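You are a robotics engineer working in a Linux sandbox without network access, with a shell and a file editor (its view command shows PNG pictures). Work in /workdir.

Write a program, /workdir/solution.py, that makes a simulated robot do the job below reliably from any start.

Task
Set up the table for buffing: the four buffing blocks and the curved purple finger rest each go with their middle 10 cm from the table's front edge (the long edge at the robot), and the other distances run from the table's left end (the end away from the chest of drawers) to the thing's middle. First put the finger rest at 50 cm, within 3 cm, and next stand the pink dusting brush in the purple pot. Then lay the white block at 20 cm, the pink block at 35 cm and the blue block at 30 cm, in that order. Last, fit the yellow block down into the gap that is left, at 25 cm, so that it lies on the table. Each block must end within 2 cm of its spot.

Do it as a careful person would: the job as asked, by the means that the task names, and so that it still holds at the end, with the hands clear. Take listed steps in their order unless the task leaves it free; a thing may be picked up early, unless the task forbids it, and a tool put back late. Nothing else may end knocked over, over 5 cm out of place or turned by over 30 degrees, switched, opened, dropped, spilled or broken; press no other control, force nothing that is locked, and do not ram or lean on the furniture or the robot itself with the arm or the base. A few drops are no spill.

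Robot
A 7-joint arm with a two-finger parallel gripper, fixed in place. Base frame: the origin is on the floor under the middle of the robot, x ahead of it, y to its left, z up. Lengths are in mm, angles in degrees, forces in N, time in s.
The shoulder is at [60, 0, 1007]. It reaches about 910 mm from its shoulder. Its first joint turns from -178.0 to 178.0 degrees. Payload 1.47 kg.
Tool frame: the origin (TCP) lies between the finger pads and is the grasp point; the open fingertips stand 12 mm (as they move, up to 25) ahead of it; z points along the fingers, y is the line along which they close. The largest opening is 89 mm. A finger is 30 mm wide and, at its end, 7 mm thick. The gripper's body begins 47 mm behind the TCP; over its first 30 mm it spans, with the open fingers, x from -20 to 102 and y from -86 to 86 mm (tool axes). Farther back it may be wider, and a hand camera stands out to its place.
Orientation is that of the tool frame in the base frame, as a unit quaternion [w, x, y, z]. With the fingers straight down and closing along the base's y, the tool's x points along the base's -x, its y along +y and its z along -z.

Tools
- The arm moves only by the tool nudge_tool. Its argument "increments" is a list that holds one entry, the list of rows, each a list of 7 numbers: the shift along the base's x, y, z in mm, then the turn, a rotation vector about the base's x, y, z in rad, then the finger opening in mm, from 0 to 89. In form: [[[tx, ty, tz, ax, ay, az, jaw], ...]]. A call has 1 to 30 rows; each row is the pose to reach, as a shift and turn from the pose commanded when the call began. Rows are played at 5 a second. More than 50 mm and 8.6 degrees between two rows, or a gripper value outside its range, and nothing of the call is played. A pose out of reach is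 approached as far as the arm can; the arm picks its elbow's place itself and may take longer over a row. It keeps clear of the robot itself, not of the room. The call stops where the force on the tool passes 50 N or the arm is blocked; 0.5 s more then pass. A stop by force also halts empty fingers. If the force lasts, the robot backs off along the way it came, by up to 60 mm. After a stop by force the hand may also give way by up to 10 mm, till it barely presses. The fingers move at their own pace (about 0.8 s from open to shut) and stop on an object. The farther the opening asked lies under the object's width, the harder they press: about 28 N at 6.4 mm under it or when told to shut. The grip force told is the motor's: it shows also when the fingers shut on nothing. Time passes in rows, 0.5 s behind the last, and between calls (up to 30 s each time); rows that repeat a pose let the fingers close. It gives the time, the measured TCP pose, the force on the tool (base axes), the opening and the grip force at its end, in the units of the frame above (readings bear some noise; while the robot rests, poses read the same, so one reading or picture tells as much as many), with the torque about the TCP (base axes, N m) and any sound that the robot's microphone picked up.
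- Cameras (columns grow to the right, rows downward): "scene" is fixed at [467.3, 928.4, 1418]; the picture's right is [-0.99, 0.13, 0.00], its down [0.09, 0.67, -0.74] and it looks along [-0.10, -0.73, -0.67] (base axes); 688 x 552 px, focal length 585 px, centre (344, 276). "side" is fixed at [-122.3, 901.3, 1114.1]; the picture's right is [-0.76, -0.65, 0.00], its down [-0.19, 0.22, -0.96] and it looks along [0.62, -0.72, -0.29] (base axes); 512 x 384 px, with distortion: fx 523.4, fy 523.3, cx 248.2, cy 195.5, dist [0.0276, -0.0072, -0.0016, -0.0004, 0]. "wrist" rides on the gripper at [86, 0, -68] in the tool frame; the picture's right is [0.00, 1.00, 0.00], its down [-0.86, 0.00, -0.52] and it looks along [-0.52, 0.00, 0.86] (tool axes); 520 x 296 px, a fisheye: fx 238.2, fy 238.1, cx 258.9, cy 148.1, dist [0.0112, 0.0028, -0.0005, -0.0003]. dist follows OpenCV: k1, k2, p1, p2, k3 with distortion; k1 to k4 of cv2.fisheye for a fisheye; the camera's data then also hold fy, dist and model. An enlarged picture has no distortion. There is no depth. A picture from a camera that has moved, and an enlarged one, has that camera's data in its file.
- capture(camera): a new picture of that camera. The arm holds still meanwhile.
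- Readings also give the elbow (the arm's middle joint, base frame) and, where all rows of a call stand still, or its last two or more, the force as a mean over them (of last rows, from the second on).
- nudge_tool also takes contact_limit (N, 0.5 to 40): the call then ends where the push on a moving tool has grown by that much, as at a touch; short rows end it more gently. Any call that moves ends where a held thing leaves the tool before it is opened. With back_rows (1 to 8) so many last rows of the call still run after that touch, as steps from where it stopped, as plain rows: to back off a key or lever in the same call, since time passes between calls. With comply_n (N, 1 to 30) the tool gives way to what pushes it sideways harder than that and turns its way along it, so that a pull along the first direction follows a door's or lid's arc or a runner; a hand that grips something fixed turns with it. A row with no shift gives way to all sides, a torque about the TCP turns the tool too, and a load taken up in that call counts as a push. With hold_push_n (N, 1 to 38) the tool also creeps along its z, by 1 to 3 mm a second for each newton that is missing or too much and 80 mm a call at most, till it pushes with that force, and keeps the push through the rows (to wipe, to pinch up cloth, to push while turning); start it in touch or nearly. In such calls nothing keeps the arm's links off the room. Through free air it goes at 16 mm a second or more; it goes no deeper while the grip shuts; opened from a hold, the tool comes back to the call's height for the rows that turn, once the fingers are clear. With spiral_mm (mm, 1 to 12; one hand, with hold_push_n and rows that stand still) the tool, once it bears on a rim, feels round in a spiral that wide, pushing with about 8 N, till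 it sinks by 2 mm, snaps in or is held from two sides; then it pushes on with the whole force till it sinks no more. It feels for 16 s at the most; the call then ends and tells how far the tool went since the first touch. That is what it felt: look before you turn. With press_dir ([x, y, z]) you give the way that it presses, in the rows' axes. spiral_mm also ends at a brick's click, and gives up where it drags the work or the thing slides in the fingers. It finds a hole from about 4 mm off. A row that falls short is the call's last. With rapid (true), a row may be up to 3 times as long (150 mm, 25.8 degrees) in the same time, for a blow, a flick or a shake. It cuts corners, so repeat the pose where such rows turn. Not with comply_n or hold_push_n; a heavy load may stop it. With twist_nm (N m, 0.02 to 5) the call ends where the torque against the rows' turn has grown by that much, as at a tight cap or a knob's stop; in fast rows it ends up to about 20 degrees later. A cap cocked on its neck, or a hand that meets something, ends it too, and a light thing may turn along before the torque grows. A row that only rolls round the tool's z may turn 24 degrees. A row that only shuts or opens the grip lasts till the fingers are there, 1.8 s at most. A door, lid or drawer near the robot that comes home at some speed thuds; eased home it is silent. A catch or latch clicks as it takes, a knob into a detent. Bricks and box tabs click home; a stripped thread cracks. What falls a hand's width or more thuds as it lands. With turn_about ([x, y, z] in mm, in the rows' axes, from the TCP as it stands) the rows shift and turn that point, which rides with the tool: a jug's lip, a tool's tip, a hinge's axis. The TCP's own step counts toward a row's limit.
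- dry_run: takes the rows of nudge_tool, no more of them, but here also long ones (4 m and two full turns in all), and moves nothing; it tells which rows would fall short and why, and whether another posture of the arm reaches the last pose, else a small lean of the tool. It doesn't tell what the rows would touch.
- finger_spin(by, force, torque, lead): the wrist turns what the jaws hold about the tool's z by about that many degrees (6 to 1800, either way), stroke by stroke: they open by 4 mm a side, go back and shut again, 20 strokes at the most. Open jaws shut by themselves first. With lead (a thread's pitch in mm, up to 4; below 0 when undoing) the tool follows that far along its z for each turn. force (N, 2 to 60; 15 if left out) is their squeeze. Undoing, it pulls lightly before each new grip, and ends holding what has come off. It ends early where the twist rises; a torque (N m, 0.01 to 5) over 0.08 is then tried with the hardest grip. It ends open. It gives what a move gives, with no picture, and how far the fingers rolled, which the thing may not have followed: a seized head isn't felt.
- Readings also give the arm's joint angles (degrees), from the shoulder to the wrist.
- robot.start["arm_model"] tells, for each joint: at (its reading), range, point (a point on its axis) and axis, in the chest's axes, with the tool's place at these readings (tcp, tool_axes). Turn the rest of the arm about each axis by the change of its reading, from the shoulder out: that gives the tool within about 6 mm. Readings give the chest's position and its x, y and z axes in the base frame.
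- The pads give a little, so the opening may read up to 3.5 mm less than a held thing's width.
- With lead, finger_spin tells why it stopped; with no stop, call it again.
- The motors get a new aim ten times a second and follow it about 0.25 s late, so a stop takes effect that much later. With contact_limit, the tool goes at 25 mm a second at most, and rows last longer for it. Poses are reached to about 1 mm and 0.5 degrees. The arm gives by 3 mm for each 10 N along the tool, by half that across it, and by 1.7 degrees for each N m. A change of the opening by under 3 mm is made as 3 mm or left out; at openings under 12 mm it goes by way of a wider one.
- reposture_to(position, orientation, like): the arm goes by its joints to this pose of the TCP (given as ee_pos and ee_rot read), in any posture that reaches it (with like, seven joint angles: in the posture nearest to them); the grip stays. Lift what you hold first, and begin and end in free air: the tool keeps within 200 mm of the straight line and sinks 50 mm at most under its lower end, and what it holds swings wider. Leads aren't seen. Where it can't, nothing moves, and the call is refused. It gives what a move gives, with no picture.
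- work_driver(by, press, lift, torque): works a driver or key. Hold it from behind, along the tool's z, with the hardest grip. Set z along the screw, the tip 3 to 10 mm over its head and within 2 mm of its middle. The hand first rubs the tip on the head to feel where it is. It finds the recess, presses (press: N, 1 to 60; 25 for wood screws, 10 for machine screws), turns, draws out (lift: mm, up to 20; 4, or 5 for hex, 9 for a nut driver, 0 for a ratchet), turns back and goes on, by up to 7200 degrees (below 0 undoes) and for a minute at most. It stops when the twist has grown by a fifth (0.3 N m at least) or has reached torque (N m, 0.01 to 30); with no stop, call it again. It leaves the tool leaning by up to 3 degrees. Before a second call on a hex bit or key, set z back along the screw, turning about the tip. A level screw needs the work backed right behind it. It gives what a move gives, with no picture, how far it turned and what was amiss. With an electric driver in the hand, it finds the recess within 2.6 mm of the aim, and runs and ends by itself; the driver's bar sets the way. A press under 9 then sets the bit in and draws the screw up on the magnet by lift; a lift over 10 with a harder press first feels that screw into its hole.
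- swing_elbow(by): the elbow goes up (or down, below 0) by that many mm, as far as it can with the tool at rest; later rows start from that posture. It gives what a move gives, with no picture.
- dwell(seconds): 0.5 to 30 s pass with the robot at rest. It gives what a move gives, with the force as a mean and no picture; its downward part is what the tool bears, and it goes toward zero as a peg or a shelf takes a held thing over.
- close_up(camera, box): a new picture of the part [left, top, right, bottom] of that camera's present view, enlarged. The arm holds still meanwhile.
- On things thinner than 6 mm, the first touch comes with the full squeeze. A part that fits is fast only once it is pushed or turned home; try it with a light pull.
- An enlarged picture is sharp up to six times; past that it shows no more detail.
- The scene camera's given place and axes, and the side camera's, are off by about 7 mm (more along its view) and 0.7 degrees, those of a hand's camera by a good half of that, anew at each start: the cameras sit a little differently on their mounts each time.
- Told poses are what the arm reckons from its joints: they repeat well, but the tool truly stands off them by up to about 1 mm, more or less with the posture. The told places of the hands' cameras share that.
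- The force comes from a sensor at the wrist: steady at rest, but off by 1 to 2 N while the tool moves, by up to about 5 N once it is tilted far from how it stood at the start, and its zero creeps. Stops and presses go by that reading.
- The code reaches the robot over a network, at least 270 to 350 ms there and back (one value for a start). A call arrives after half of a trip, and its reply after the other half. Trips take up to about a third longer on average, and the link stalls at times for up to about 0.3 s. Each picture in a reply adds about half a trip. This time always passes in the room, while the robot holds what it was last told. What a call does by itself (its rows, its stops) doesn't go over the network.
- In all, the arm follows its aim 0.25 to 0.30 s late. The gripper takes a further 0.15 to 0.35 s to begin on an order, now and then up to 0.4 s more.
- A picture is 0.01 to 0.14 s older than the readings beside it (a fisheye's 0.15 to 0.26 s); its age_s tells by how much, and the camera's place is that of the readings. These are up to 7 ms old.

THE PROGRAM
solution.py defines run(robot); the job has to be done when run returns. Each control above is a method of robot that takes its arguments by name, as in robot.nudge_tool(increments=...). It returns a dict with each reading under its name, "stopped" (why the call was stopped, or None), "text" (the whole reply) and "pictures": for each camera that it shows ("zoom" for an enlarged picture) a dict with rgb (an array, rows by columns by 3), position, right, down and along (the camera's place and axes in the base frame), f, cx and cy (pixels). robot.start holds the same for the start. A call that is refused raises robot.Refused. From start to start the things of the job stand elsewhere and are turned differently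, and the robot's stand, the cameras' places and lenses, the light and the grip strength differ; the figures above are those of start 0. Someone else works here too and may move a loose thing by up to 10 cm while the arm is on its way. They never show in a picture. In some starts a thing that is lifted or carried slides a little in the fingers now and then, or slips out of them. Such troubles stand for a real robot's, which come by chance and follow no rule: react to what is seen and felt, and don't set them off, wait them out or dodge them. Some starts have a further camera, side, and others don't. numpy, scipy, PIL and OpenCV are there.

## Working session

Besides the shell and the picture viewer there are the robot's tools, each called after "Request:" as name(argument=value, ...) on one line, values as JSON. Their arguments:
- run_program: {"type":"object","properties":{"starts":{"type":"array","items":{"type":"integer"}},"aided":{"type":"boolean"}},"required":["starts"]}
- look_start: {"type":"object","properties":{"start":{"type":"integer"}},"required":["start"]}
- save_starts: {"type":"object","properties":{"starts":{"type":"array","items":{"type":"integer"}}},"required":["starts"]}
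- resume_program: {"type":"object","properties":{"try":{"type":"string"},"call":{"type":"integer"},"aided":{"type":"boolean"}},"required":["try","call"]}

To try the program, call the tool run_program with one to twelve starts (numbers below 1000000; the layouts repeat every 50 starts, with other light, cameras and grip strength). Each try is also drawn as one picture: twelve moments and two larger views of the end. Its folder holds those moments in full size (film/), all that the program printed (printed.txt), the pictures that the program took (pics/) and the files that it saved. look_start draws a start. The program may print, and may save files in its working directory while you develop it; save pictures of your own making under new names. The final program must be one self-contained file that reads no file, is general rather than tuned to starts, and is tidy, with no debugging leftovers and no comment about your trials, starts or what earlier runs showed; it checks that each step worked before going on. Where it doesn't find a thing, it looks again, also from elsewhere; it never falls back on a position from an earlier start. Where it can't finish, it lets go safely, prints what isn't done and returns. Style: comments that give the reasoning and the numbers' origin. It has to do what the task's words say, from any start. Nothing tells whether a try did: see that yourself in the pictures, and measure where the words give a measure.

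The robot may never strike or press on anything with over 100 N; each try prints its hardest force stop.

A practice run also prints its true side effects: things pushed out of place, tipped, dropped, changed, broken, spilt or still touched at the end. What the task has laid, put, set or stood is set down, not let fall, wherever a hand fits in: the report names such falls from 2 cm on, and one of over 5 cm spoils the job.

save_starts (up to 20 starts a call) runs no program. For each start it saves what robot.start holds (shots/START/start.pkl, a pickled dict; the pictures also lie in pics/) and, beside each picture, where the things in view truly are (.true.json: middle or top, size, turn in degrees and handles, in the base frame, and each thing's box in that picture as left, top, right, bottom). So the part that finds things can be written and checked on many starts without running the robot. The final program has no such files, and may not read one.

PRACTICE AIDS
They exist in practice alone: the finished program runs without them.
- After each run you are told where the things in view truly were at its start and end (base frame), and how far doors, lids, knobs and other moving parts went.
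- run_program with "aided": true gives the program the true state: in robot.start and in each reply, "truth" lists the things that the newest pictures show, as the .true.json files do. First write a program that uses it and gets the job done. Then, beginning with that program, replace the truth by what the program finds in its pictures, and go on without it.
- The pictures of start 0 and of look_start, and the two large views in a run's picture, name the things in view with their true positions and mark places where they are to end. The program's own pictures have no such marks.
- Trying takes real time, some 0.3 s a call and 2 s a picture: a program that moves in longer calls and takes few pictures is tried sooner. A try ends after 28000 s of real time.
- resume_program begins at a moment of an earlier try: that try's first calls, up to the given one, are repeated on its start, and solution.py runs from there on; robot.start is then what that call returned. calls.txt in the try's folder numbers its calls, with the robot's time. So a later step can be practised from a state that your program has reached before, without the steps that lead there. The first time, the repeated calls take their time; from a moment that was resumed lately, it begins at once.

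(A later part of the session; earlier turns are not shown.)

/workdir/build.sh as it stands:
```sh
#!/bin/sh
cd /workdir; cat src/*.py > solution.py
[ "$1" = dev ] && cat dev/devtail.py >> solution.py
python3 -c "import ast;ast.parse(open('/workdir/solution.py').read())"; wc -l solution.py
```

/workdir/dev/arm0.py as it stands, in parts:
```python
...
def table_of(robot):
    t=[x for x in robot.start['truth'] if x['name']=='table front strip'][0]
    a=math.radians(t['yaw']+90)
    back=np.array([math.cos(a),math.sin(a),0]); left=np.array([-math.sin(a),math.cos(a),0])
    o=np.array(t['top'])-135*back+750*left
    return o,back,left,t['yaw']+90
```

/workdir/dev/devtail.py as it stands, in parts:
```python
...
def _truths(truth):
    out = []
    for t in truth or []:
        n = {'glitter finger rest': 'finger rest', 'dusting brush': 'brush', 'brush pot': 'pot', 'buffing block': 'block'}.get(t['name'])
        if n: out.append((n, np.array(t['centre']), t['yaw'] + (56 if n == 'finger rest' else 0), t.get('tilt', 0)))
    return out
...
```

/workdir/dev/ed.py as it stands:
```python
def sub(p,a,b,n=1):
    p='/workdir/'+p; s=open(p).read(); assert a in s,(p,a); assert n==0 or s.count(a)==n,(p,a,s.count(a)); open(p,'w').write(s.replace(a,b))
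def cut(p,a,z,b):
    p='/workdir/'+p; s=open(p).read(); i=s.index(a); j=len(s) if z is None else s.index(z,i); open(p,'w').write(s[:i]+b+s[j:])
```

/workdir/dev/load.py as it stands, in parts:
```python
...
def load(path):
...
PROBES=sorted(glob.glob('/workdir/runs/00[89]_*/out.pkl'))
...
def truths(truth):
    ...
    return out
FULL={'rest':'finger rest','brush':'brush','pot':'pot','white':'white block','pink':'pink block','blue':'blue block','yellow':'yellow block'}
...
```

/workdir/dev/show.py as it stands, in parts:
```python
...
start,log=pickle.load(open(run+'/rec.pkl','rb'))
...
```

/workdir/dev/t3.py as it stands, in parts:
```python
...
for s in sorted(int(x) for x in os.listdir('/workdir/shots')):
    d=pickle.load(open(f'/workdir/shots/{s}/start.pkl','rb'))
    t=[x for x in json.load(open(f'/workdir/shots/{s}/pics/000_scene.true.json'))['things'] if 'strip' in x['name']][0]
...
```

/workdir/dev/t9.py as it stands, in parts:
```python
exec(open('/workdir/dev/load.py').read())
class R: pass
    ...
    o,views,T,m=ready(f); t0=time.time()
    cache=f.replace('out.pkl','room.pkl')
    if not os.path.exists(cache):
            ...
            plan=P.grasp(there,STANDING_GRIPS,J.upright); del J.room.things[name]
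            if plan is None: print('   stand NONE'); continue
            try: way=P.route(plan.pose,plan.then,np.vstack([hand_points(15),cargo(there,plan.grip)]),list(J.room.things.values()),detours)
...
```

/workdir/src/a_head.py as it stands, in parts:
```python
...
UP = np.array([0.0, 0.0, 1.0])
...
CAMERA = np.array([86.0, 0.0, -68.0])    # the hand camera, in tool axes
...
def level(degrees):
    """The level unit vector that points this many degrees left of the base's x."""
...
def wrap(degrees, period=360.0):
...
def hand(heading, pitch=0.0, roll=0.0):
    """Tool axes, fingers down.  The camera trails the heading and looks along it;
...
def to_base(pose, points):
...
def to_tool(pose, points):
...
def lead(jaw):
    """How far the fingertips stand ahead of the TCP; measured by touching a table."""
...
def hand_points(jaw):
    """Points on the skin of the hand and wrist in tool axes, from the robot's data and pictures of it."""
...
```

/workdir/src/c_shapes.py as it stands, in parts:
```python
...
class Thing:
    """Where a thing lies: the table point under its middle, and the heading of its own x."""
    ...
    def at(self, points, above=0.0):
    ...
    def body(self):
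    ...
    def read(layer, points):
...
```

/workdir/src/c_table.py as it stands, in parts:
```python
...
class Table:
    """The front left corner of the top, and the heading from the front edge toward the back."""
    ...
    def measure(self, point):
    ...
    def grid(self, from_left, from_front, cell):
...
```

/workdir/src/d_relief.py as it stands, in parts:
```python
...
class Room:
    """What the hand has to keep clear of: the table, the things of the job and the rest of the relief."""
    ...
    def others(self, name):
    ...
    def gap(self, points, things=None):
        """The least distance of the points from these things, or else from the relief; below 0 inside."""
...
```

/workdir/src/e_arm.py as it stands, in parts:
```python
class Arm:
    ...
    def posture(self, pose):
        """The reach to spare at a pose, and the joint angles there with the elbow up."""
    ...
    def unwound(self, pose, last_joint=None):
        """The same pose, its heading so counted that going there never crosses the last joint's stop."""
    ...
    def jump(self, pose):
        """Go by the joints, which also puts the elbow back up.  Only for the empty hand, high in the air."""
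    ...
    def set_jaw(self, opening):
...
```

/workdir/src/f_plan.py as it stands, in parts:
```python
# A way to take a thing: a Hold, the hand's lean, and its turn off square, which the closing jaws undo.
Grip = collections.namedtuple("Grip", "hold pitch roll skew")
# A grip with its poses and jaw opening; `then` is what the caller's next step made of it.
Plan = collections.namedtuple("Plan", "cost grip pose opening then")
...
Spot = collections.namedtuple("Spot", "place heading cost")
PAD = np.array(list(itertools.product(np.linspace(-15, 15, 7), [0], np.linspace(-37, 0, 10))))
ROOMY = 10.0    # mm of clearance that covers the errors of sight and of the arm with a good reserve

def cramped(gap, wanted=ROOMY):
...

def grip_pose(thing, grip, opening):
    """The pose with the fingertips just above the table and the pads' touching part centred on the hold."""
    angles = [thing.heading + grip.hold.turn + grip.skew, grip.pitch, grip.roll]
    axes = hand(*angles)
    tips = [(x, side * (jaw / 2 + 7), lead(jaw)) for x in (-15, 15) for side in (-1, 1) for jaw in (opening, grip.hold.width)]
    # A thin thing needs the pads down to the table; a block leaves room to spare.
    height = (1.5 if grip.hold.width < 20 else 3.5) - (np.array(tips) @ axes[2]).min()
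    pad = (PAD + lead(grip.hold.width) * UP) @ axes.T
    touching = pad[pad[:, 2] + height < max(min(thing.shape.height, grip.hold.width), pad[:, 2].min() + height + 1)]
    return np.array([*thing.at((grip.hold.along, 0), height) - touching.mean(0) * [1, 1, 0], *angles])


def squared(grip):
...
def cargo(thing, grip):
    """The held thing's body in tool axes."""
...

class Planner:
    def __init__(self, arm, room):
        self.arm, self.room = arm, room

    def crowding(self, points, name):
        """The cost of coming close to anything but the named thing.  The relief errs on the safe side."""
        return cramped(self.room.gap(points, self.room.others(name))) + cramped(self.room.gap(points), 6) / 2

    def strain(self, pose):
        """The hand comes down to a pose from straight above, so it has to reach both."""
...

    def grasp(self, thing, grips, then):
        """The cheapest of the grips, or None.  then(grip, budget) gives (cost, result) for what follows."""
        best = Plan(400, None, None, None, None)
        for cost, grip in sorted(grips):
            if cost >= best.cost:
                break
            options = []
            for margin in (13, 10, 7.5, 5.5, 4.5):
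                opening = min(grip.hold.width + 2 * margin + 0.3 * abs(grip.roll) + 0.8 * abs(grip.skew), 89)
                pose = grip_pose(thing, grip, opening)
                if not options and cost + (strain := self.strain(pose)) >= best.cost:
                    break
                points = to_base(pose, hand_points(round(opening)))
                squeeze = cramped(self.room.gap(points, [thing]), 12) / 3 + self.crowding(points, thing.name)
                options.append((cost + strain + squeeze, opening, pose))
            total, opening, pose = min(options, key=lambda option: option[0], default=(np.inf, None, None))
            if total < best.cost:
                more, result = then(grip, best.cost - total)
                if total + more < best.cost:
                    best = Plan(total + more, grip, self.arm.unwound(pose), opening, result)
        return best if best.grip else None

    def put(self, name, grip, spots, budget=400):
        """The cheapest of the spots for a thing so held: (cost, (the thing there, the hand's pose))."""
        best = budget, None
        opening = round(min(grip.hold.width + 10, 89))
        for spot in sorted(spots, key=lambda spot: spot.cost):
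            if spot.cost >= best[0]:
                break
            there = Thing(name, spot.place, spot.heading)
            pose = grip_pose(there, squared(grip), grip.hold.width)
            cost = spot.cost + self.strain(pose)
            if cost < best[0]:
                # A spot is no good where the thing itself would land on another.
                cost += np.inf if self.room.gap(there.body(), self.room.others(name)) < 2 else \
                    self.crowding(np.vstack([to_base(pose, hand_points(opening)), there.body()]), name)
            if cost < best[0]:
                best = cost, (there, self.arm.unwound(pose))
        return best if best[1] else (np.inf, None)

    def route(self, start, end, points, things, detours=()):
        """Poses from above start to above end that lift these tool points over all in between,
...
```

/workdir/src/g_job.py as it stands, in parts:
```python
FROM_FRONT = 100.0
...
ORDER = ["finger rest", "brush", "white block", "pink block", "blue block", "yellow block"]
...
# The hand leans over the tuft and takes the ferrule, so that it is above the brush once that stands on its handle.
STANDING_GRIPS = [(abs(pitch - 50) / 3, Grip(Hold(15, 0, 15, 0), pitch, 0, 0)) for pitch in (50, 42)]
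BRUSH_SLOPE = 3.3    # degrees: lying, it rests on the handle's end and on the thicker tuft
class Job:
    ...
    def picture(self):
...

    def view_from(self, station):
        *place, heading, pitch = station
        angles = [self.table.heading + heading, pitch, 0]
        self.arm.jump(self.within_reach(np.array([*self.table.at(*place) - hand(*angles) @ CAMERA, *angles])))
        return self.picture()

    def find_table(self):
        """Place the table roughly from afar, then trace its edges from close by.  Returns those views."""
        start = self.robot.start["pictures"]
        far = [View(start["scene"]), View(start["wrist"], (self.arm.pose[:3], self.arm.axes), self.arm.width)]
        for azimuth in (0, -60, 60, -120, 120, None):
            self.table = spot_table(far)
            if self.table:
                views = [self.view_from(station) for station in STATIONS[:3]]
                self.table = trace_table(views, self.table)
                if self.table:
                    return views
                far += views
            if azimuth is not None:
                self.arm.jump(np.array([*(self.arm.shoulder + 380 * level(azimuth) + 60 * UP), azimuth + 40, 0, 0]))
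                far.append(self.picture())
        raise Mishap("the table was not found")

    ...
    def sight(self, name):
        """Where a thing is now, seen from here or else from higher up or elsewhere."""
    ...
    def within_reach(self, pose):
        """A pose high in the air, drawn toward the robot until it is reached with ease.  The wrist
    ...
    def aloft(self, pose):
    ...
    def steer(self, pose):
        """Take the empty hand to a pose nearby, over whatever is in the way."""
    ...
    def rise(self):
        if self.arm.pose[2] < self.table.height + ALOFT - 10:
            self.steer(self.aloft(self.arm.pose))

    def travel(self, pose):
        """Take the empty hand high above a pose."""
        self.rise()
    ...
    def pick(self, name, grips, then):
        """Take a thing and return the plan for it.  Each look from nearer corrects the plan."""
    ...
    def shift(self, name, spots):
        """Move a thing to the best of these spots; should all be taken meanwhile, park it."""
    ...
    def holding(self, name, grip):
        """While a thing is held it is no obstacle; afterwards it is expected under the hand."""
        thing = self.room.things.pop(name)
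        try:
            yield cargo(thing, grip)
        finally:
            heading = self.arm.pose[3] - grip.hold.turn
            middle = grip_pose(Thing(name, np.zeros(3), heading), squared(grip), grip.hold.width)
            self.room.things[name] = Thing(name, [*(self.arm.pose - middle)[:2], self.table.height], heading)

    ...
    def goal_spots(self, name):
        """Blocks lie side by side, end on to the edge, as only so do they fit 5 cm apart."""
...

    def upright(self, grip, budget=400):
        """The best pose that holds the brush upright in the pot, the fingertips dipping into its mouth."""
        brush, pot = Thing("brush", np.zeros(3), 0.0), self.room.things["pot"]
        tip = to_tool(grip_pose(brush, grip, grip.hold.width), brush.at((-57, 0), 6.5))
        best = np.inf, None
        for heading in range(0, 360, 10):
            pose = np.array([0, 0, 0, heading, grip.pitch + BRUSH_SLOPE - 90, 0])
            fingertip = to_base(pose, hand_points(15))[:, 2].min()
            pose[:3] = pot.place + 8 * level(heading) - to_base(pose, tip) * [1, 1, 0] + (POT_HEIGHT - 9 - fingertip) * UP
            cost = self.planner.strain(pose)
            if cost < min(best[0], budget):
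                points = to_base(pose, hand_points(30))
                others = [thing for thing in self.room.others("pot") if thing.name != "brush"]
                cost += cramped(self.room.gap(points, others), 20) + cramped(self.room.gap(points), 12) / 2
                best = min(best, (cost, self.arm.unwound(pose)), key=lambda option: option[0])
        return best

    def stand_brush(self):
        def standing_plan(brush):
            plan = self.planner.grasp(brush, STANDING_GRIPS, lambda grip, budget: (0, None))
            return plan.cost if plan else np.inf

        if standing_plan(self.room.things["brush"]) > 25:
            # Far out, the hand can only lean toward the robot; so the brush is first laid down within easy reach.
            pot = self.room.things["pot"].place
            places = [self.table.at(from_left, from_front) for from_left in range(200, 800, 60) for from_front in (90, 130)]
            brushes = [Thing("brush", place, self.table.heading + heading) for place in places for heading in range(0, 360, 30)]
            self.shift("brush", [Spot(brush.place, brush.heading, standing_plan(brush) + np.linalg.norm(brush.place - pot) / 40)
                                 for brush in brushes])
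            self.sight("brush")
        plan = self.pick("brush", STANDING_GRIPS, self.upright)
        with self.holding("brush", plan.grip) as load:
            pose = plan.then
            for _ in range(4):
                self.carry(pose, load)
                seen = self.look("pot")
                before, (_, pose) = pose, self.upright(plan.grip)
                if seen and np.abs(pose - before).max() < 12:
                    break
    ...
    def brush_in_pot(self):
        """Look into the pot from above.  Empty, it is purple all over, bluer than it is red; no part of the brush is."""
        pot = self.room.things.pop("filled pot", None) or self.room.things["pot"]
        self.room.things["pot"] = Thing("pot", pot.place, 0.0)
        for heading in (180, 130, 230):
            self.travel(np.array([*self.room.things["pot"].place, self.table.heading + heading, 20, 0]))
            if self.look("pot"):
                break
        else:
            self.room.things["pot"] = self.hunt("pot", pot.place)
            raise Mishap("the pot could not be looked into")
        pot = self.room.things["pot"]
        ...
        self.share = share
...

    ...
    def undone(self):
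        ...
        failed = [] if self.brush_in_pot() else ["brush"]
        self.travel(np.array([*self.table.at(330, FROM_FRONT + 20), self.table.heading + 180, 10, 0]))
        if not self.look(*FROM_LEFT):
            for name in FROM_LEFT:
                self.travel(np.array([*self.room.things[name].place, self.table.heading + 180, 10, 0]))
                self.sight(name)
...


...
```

```bash
cd /workdir
python3 - <<'E'
import sys; sys.path.insert(0,'/workdir/dev')
from ed import *
F='src/f_plan.py'
sub(F,'''"hold pitch roll skew")''','''"hold pitch skew")''')
sub(F,"the hand's lean, and its turn off square","the hand's pitch, and its turn off square")
cut(F,'def grip_pose(','class Planner','''def grip_pose(thing, grip):
    """The pose with the fingertips just above the table and the pads' touching part centred on the hold."""
    hold = grip.hold
    angles = [thing.heading + hold.turn + grip.skew, grip.pitch, 0]
    pad = (PAD + lead(hold.width) * UP) @ hand(*angles).T
    # A thin thing needs the pads down to the table; a thick one leaves room to spare.
    height = (1.5 if hold.width < 20 else 3.5) - pad[:, 2].min()
    touching = pad[pad[:, 2] + height < min(thing.shape.height, hold.width)]
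    return np.array([*thing.at((hold.along, 0), height) - touching.mean(0) * [1, 1, 0], *angles])


def held_pose(thing, grip):
    """The hand's pose once the jaws have turned the thing square to them."""
    return grip_pose(thing, grip._replace(skew=0))


def any_grips(shape):
    """All grips with their costs.  Leaning toward the robot is what brings far things within reach."""
    return [(hold.cost + abs(pitch) / 10 + abs(skew) / 2, Grip(hold, pitch, skew)) for hold in shape.holds
            for pitch in (-24, -12, 0, 12, 22, 30, 37, 43, 49, 55) for skew in range(-32, 33, 8)]


''')
cut(F,'    def grasp(self','    def put(','''    def grasp(self, thing, grips, then=lambda grip, budget: (0, None)):
        """The cheapest of the grips, or None.  then(grip, budget) gives (cost, result) for what follows."""
        best = Plan(HOPELESS, None, None, None, None)
        for cost, grip in sorted(grips):
            if cost >= best.cost:
                break
            pose = grip_pose(thing, grip)
            cost += self.strain(pose)
            if cost >= best.cost:
                continue
            if grip.skew:
                turned = to_base(pose, to_tool(held_pose(thing, grip), thing.body()))
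                cost += cramped(self.room.gap(turned, self.room.others(thing.name)), 3)
            options = []
            for margin in (13, 9, 6.5, 4.5):
                opening = min(round(grip.hold.width + 2 * margin + 0.7 * abs(grip.skew)), 89)
                points = to_base(pose, hand_points(opening))
                options.append((cramped(self.room.gap(points, [thing]), 12) / 3 + self.crowding(points, thing.name), opening))
            squeeze, opening = min(options)
            if cost + squeeze < best.cost:
                more, result = then(grip, best.cost - cost - squeeze)
                if cost + squeeze + more < best.cost:
                    best = Plan(cost + squeeze + more, grip, self.arm.unwound(pose), opening, result)
        return best if best.grip else None

''')
sub(F,'budget=400','budget=HOPELESS')
sub(F,'grip_pose(there, squared(grip), grip.hold.width)','held_pose(there, grip)')
sub(F,'ROOMY = 10.0 ','HOPELESS = 300.0    # no plan that costs more is tried\nROOMY = 10.0 ')
sub(F,'''The relief errs on the safe side."""
        return cramped(self.room.gap(points, self.room.others(name))) + cramped(self.room.gap(points), 6) / 2''','''The relief errs on the safe
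        side, most of all upward, where flat lids come out some 15 mm too high."""
        return cramped(self.room.gap(points, self.room.others(name))) + cramped(self.room.gap(points + 12 * UP), 6) / 2''')
G='src/g_job.py'
sub(G,'pitch, 0, 0)) for pitch','pitch, 0)) for pitch')
sub(G,'yield cargo(thing, grip)','yield to_tool(held_pose(thing, grip), thing.body())')
sub(G,'grip_pose(Thing(name, np.zeros(3), heading), squared(grip), grip.hold.width)','held_pose(Thing(name, np.zeros(3), heading), grip)')
sub(G,'grip_pose(brush, grip, grip.hold.width)','held_pose(brush, grip)')
sub(G,'budget=400','budget=HOPELESS')
sub(G,'STANDING_GRIPS, lambda grip, budget: (0, None))','STANDING_GRIPS)')
cut(G,'    def view_from(self','    def find_table','''    def go_to(self, station):
        *place, heading, pitch = station
        angles = [self.table.heading + heading, pitch, 0]
        if self.room:
            self.rise()
        self.arm.jump(self.within_reach(np.array([*self.table.at(*place) - hand(*angles) @ CAMERA, *angles])))

    def view_from(self, station):
        self.go_to(station)
        return self.picture()

    def overlook(self, place, heading=180):
        """Put the camera straight above a place, with the fingers out of its way."""
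        self.go_to((*self.table.measure(place), 305, heading, 20))

''')
sub(G,'''            self.travel(np.array([*self.room.things["pot"].place, self.table.heading + heading, 20, 0]))''','''            self.overlook(pot.place, heading)''')
sub(G,'''self.travel(np.array([*self.table.at(330, FROM_FRONT + 20), self.table.heading + 180, 10, 0]))''','''self.overlook(self.table.at(330, FROM_FRONT + 30))''')
sub(G,'''self.travel(np.array([*self.room.things[name].place, self.table.heading + 180, 10, 0]))''','''self.overlook(self.room.things[name].place)''')
sub(G,'''            self.steer(self.aloft(self.arm.pose))
''','''            self.steer(self.aloft(self.arm.pose))
        if self.arm.jaw < 80:
            self.arm.set_jaw(80)    # the fingers hide less when they are apart
''')
E
cat > dev/plan50.py <<'E'
exec(open('/workdir/dev/load.py').read())
import json
class R: pass
Hs=[pickle.load(open(f.replace('out.pkl','room.pkl'),'rb'))[1] for f in PROBES]
H=np.sort(Hs,axis=0)[6]
def setup(s):
    st=pickle.load(open(f'/workdir/shots/{s}/start.pkl','rb')); tr={}
    for f in sorted(glob.glob(f'/workdir/shots/{s}/pics/*.true.json')):
        t=json.load(open(f))['things']
        if sum(x['name']=='buffing block' for x in t)==4 or not tr: tr={**truths(t),**tr} if sum(x['name']=='buffing block' for x in t)==4 else {k:v for k,v in truths(t).items() if k in('rest','pot','brush')}
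        for x in t:
            if x['name']=='table front strip': strip=x
    yaw=strip['yaw']+90; T=Table(np.array(strip['top'])-135*level(yaw)+750*level(yaw+90),yaw)
    things=[Thing(FULL[n],[*x[0][:2],760],x[1]+(56 if n=='rest' else 0)) for n,x in tr.items()]
    r=R(); r.start=st; J=Job(r); J.table=T; J.room=Room(T,things,T.grid((-20,1100),(-20,640),5),H); J.planner=Planner(J.arm,J.room)
    return J
def chain(J,names=ORDER,worst=12):
    T,P=J.table,J.planner; out=[]
    detours=[T.at(u,v) for u in range(100,900,60) for v in range(110,420,60)]
    for name in names:
        if name not in J.room.things: out.append(name+' unseen'); continue
        t0=time.time(); th=J.room.things[name]
        spots=J.staging_spots() if name=='brush' else J.goal_spots(name)
        plan=P.grasp(th,any_grips(th.shape),lambda g,b:P.put(name,g,spots,b))
        if plan is None: out.append(name+' NONE'); continue
        there,pose=plan.then; g=plan.grip
        pts=to_base(plan.pose,hand_points(plan.opening)); del J.room.things[name]
        try: way=P.route(plan.pose,pose,np.vstack([hand_points(round(g.hold.width)),to_tool(held_pose(th,g),th.body())]),list(J.room.things.values()),detours)
        except Mishap: way=[plan.pose-1000]
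        lift=max(w[2] for w in way)-plan.pose[2]
        if plan.cost>worst+(6 if name=='brush' else 0) or lift<0 or lift>70:
            out.append('%s c%.0f al%d tn%d p%d s%d op%d gap%.0f clut%.0f spare%.0f ->%s h%.0f lift%.0f n%d %.0fs'%(name,plan.cost,g.hold.along,g.hold.turn,g.pitch,g.skew,plan.opening,J.room.gap(pts,J.room.others(name)),J.room.gap(pts),J.arm.posture(plan.pose)[0],np.round(T.measure(there.place)),wrap(there.heading-T.heading),lift,len(way),time.time()-t0))
        J.room.things[name]=there
        if name=='brush':
            plan=P.grasp(there,STANDING_GRIPS,J.upright); del J.room.things[name]
            if plan is None: out.append('stand NONE'); continue
            try: way=P.route(plan.pose,plan.then,np.vstack([hand_points(15),to_tool(plan.pose,there.body())]),list(J.room.things.values()),detours)
            except Mishap: way=[]
            if plan.cost>8 or not way: out.append('stand c%.0f n%d'%(plan.cost,len(way)))
            J.room.things['filled pot']=Thing('filled pot',J.room.things.pop('pot').place,0)
    return out
if __name__=='__main__':
    for s in sys.argv[1:]:
        out=chain(setup(int(s)))
        if out: print(s,' | '.join(out),flush=True)
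E
python3 - <<'E'
import sys; sys.path.insert(0,'/workdir/dev')
from ed import *
cut('src/g_job.py','    def stand_brush(self):','        plan = self.pick("brush", STANDING_GRIPS','''    def standing_cost(self, brush):
        plan = self.planner.grasp(brush, STANDING_GRIPS)
        return plan.cost if plan else np.inf

    def staging_spots(self):
        """Spots for the brush in the free front strip, by how well it can be taken from there for standing."""
        places = [self.table.at(from_left, from_front) for from_left in range(200, 800, 60) for from_front in (90, 130)]
        brushes = [Thing("brush", place, self.table.heading + heading) for place in places for heading in range(0, 360, 30)]
        pot = self.room.things["pot"].place
        return [Spot(brush.place, brush.heading, self.standing_cost(brush) + np.linalg.norm(brush.place - pot) / 40)
                for brush in brushes]

    def stand_brush(self):
        if self.standing_cost(self.room.things["brush"]) > 25:
            # Far out, the hand can only lean toward the robot; so the brush is first laid down within easy reach.
            self.shift("brush", self.staging_spots())
            self.sight("brush")
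''')
E
export OMP_NUM_THREADS=1 OPENBLAS_NUM_THREADS=1; (python3 dev/plan50.py $(seq 0 24) > /tmp/p1 2>&1 & python3 dev/plan50.py $(seq 25 49) > /tmp/p2 2>&1; wait); cat /tmp/p1 /tmp/p2
```

```text
1 brush c30 al-12 tn180 p22 s-16 op52 gap5 clut19 spare15 ->[380. 130.] h150 lift55 n23 2s
3 blue block c4 al-18 tn0 p0 s0 op51 gap10 clut106 spare196 ->[300. 100.] h0 lift139 n12 1s
5 brush c16 al-12 tn180 p55 s0 op33 gap11 clut-1 spare20 ->[380. 130.] h-30 lift-1000 n1 2s
8 brush c20 al10 tn180 p37 s-8 op47 gap6 clut33 spare24 ->[380. 130.] h150 lift55 n23 2s
11 brush c68 al-47 tn180 p49 s8 op30 gap-2 clut-8 spare14 ->[380. 130.] h-30 lift-1000 n1 2s
15 brush c24 al-12 tn0 p-24 s-16 op52 gap6 clut9 spare20 ->[380. 130.] h150 lift56 n23 2s
21 brush c25 al0 tn0 p-12 s-8 op47 gap6 clut28 spare12 ->[380. 130.] h150 lift95 n20 3s
23 brush c25 al0 tn180 p12 s-24 op58 gap11 clut-4 spare20 ->[380. 130.] h150 lift95 n20 2s
27 brush c36 al0 tn180 p22 s-24 op58 gap5 clut14 spare10 ->[380. 130.] h150 lift95 n20 2s | white block c17 al-18 tn180 p55 s16 op62 gap124 clut51 spare19 ->[200. 100.] h0 lift45 n11 0s
32 brush c24 al0 tn0 p-24 s-16 op52 gap8 clut20 spare13 ->[380. 130.] h120 lift56 n23 2s | white block c12 al0 tn180 p55 s8 op57 gap107 clut62 spare16 ->[200. 100.] h0 lift15 n10 0s
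35 blue block c19 al-18 tn0 p0 s0 op34 gap4 clut121 spare208 ->[300. 100.] h-180 lift40 n32 2s
36 brush c13 al-12 tn180 p55 s0 op41 gap53 clut-1 spare20 ->[440. 130.] h-30 lift-1000 n1 2s | blue block c17 al0 tn0 p-24 s0 op34 gap4 clut104 spare132 ->[300. 100.] h0 lift139 n11 2s
42 finger rest c13 al6 tn-90 p12 s0 op59 gap83 clut-2 spare287 ->[500. 100.] h-136 lift28 n23 1s
43 white block c11 al0 tn180 p55 s8 op57 gap109 clut38 spare21 ->[200. 100.] h0 lift75 n11 1s
```

```bash
cd /workdir && ls && wc -l src/*.py dev/*.py && cat build.sh
```

```text
build.sh
dev
pics
runs
sheet.py
shots
solution.py
src
start0
tab.py
v
   97 src/a_head.py
  151 src/b_view.py
  182 src/c_shapes.py
   77 src/c_table.py
   94 src/d_relief.py
   96 src/e_arm.py
  119 src/f_plan.py
  415 src/g_job.py
   64 dev/arm0.py
   30 dev/base.py
   64 dev/devtail.py
    4 dev/ed.py
   36 dev/load.py
   45 dev/plan50.py
   80 dev/probe3.py
   89 dev/probe4.py
   11 dev/show.py
   14 dev/t1.py
   25 dev/t2.py
   16 dev/t3.py
   10 dev/t4.py
   22 dev/t5.py
   11 dev/t6.py
   25 dev/t7.py
   10 dev/t8.py
   38 dev/t9.py
 1825 total
#!/bin/sh
cd /workdir; cat src/*.py > solution.py
[ "$1" = dev ] && cat dev/devtail.py >> solution.py
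python3 -c "import ast;ast.parse(open('/workdir/solution.py').read())"; wc -l solution.py
```

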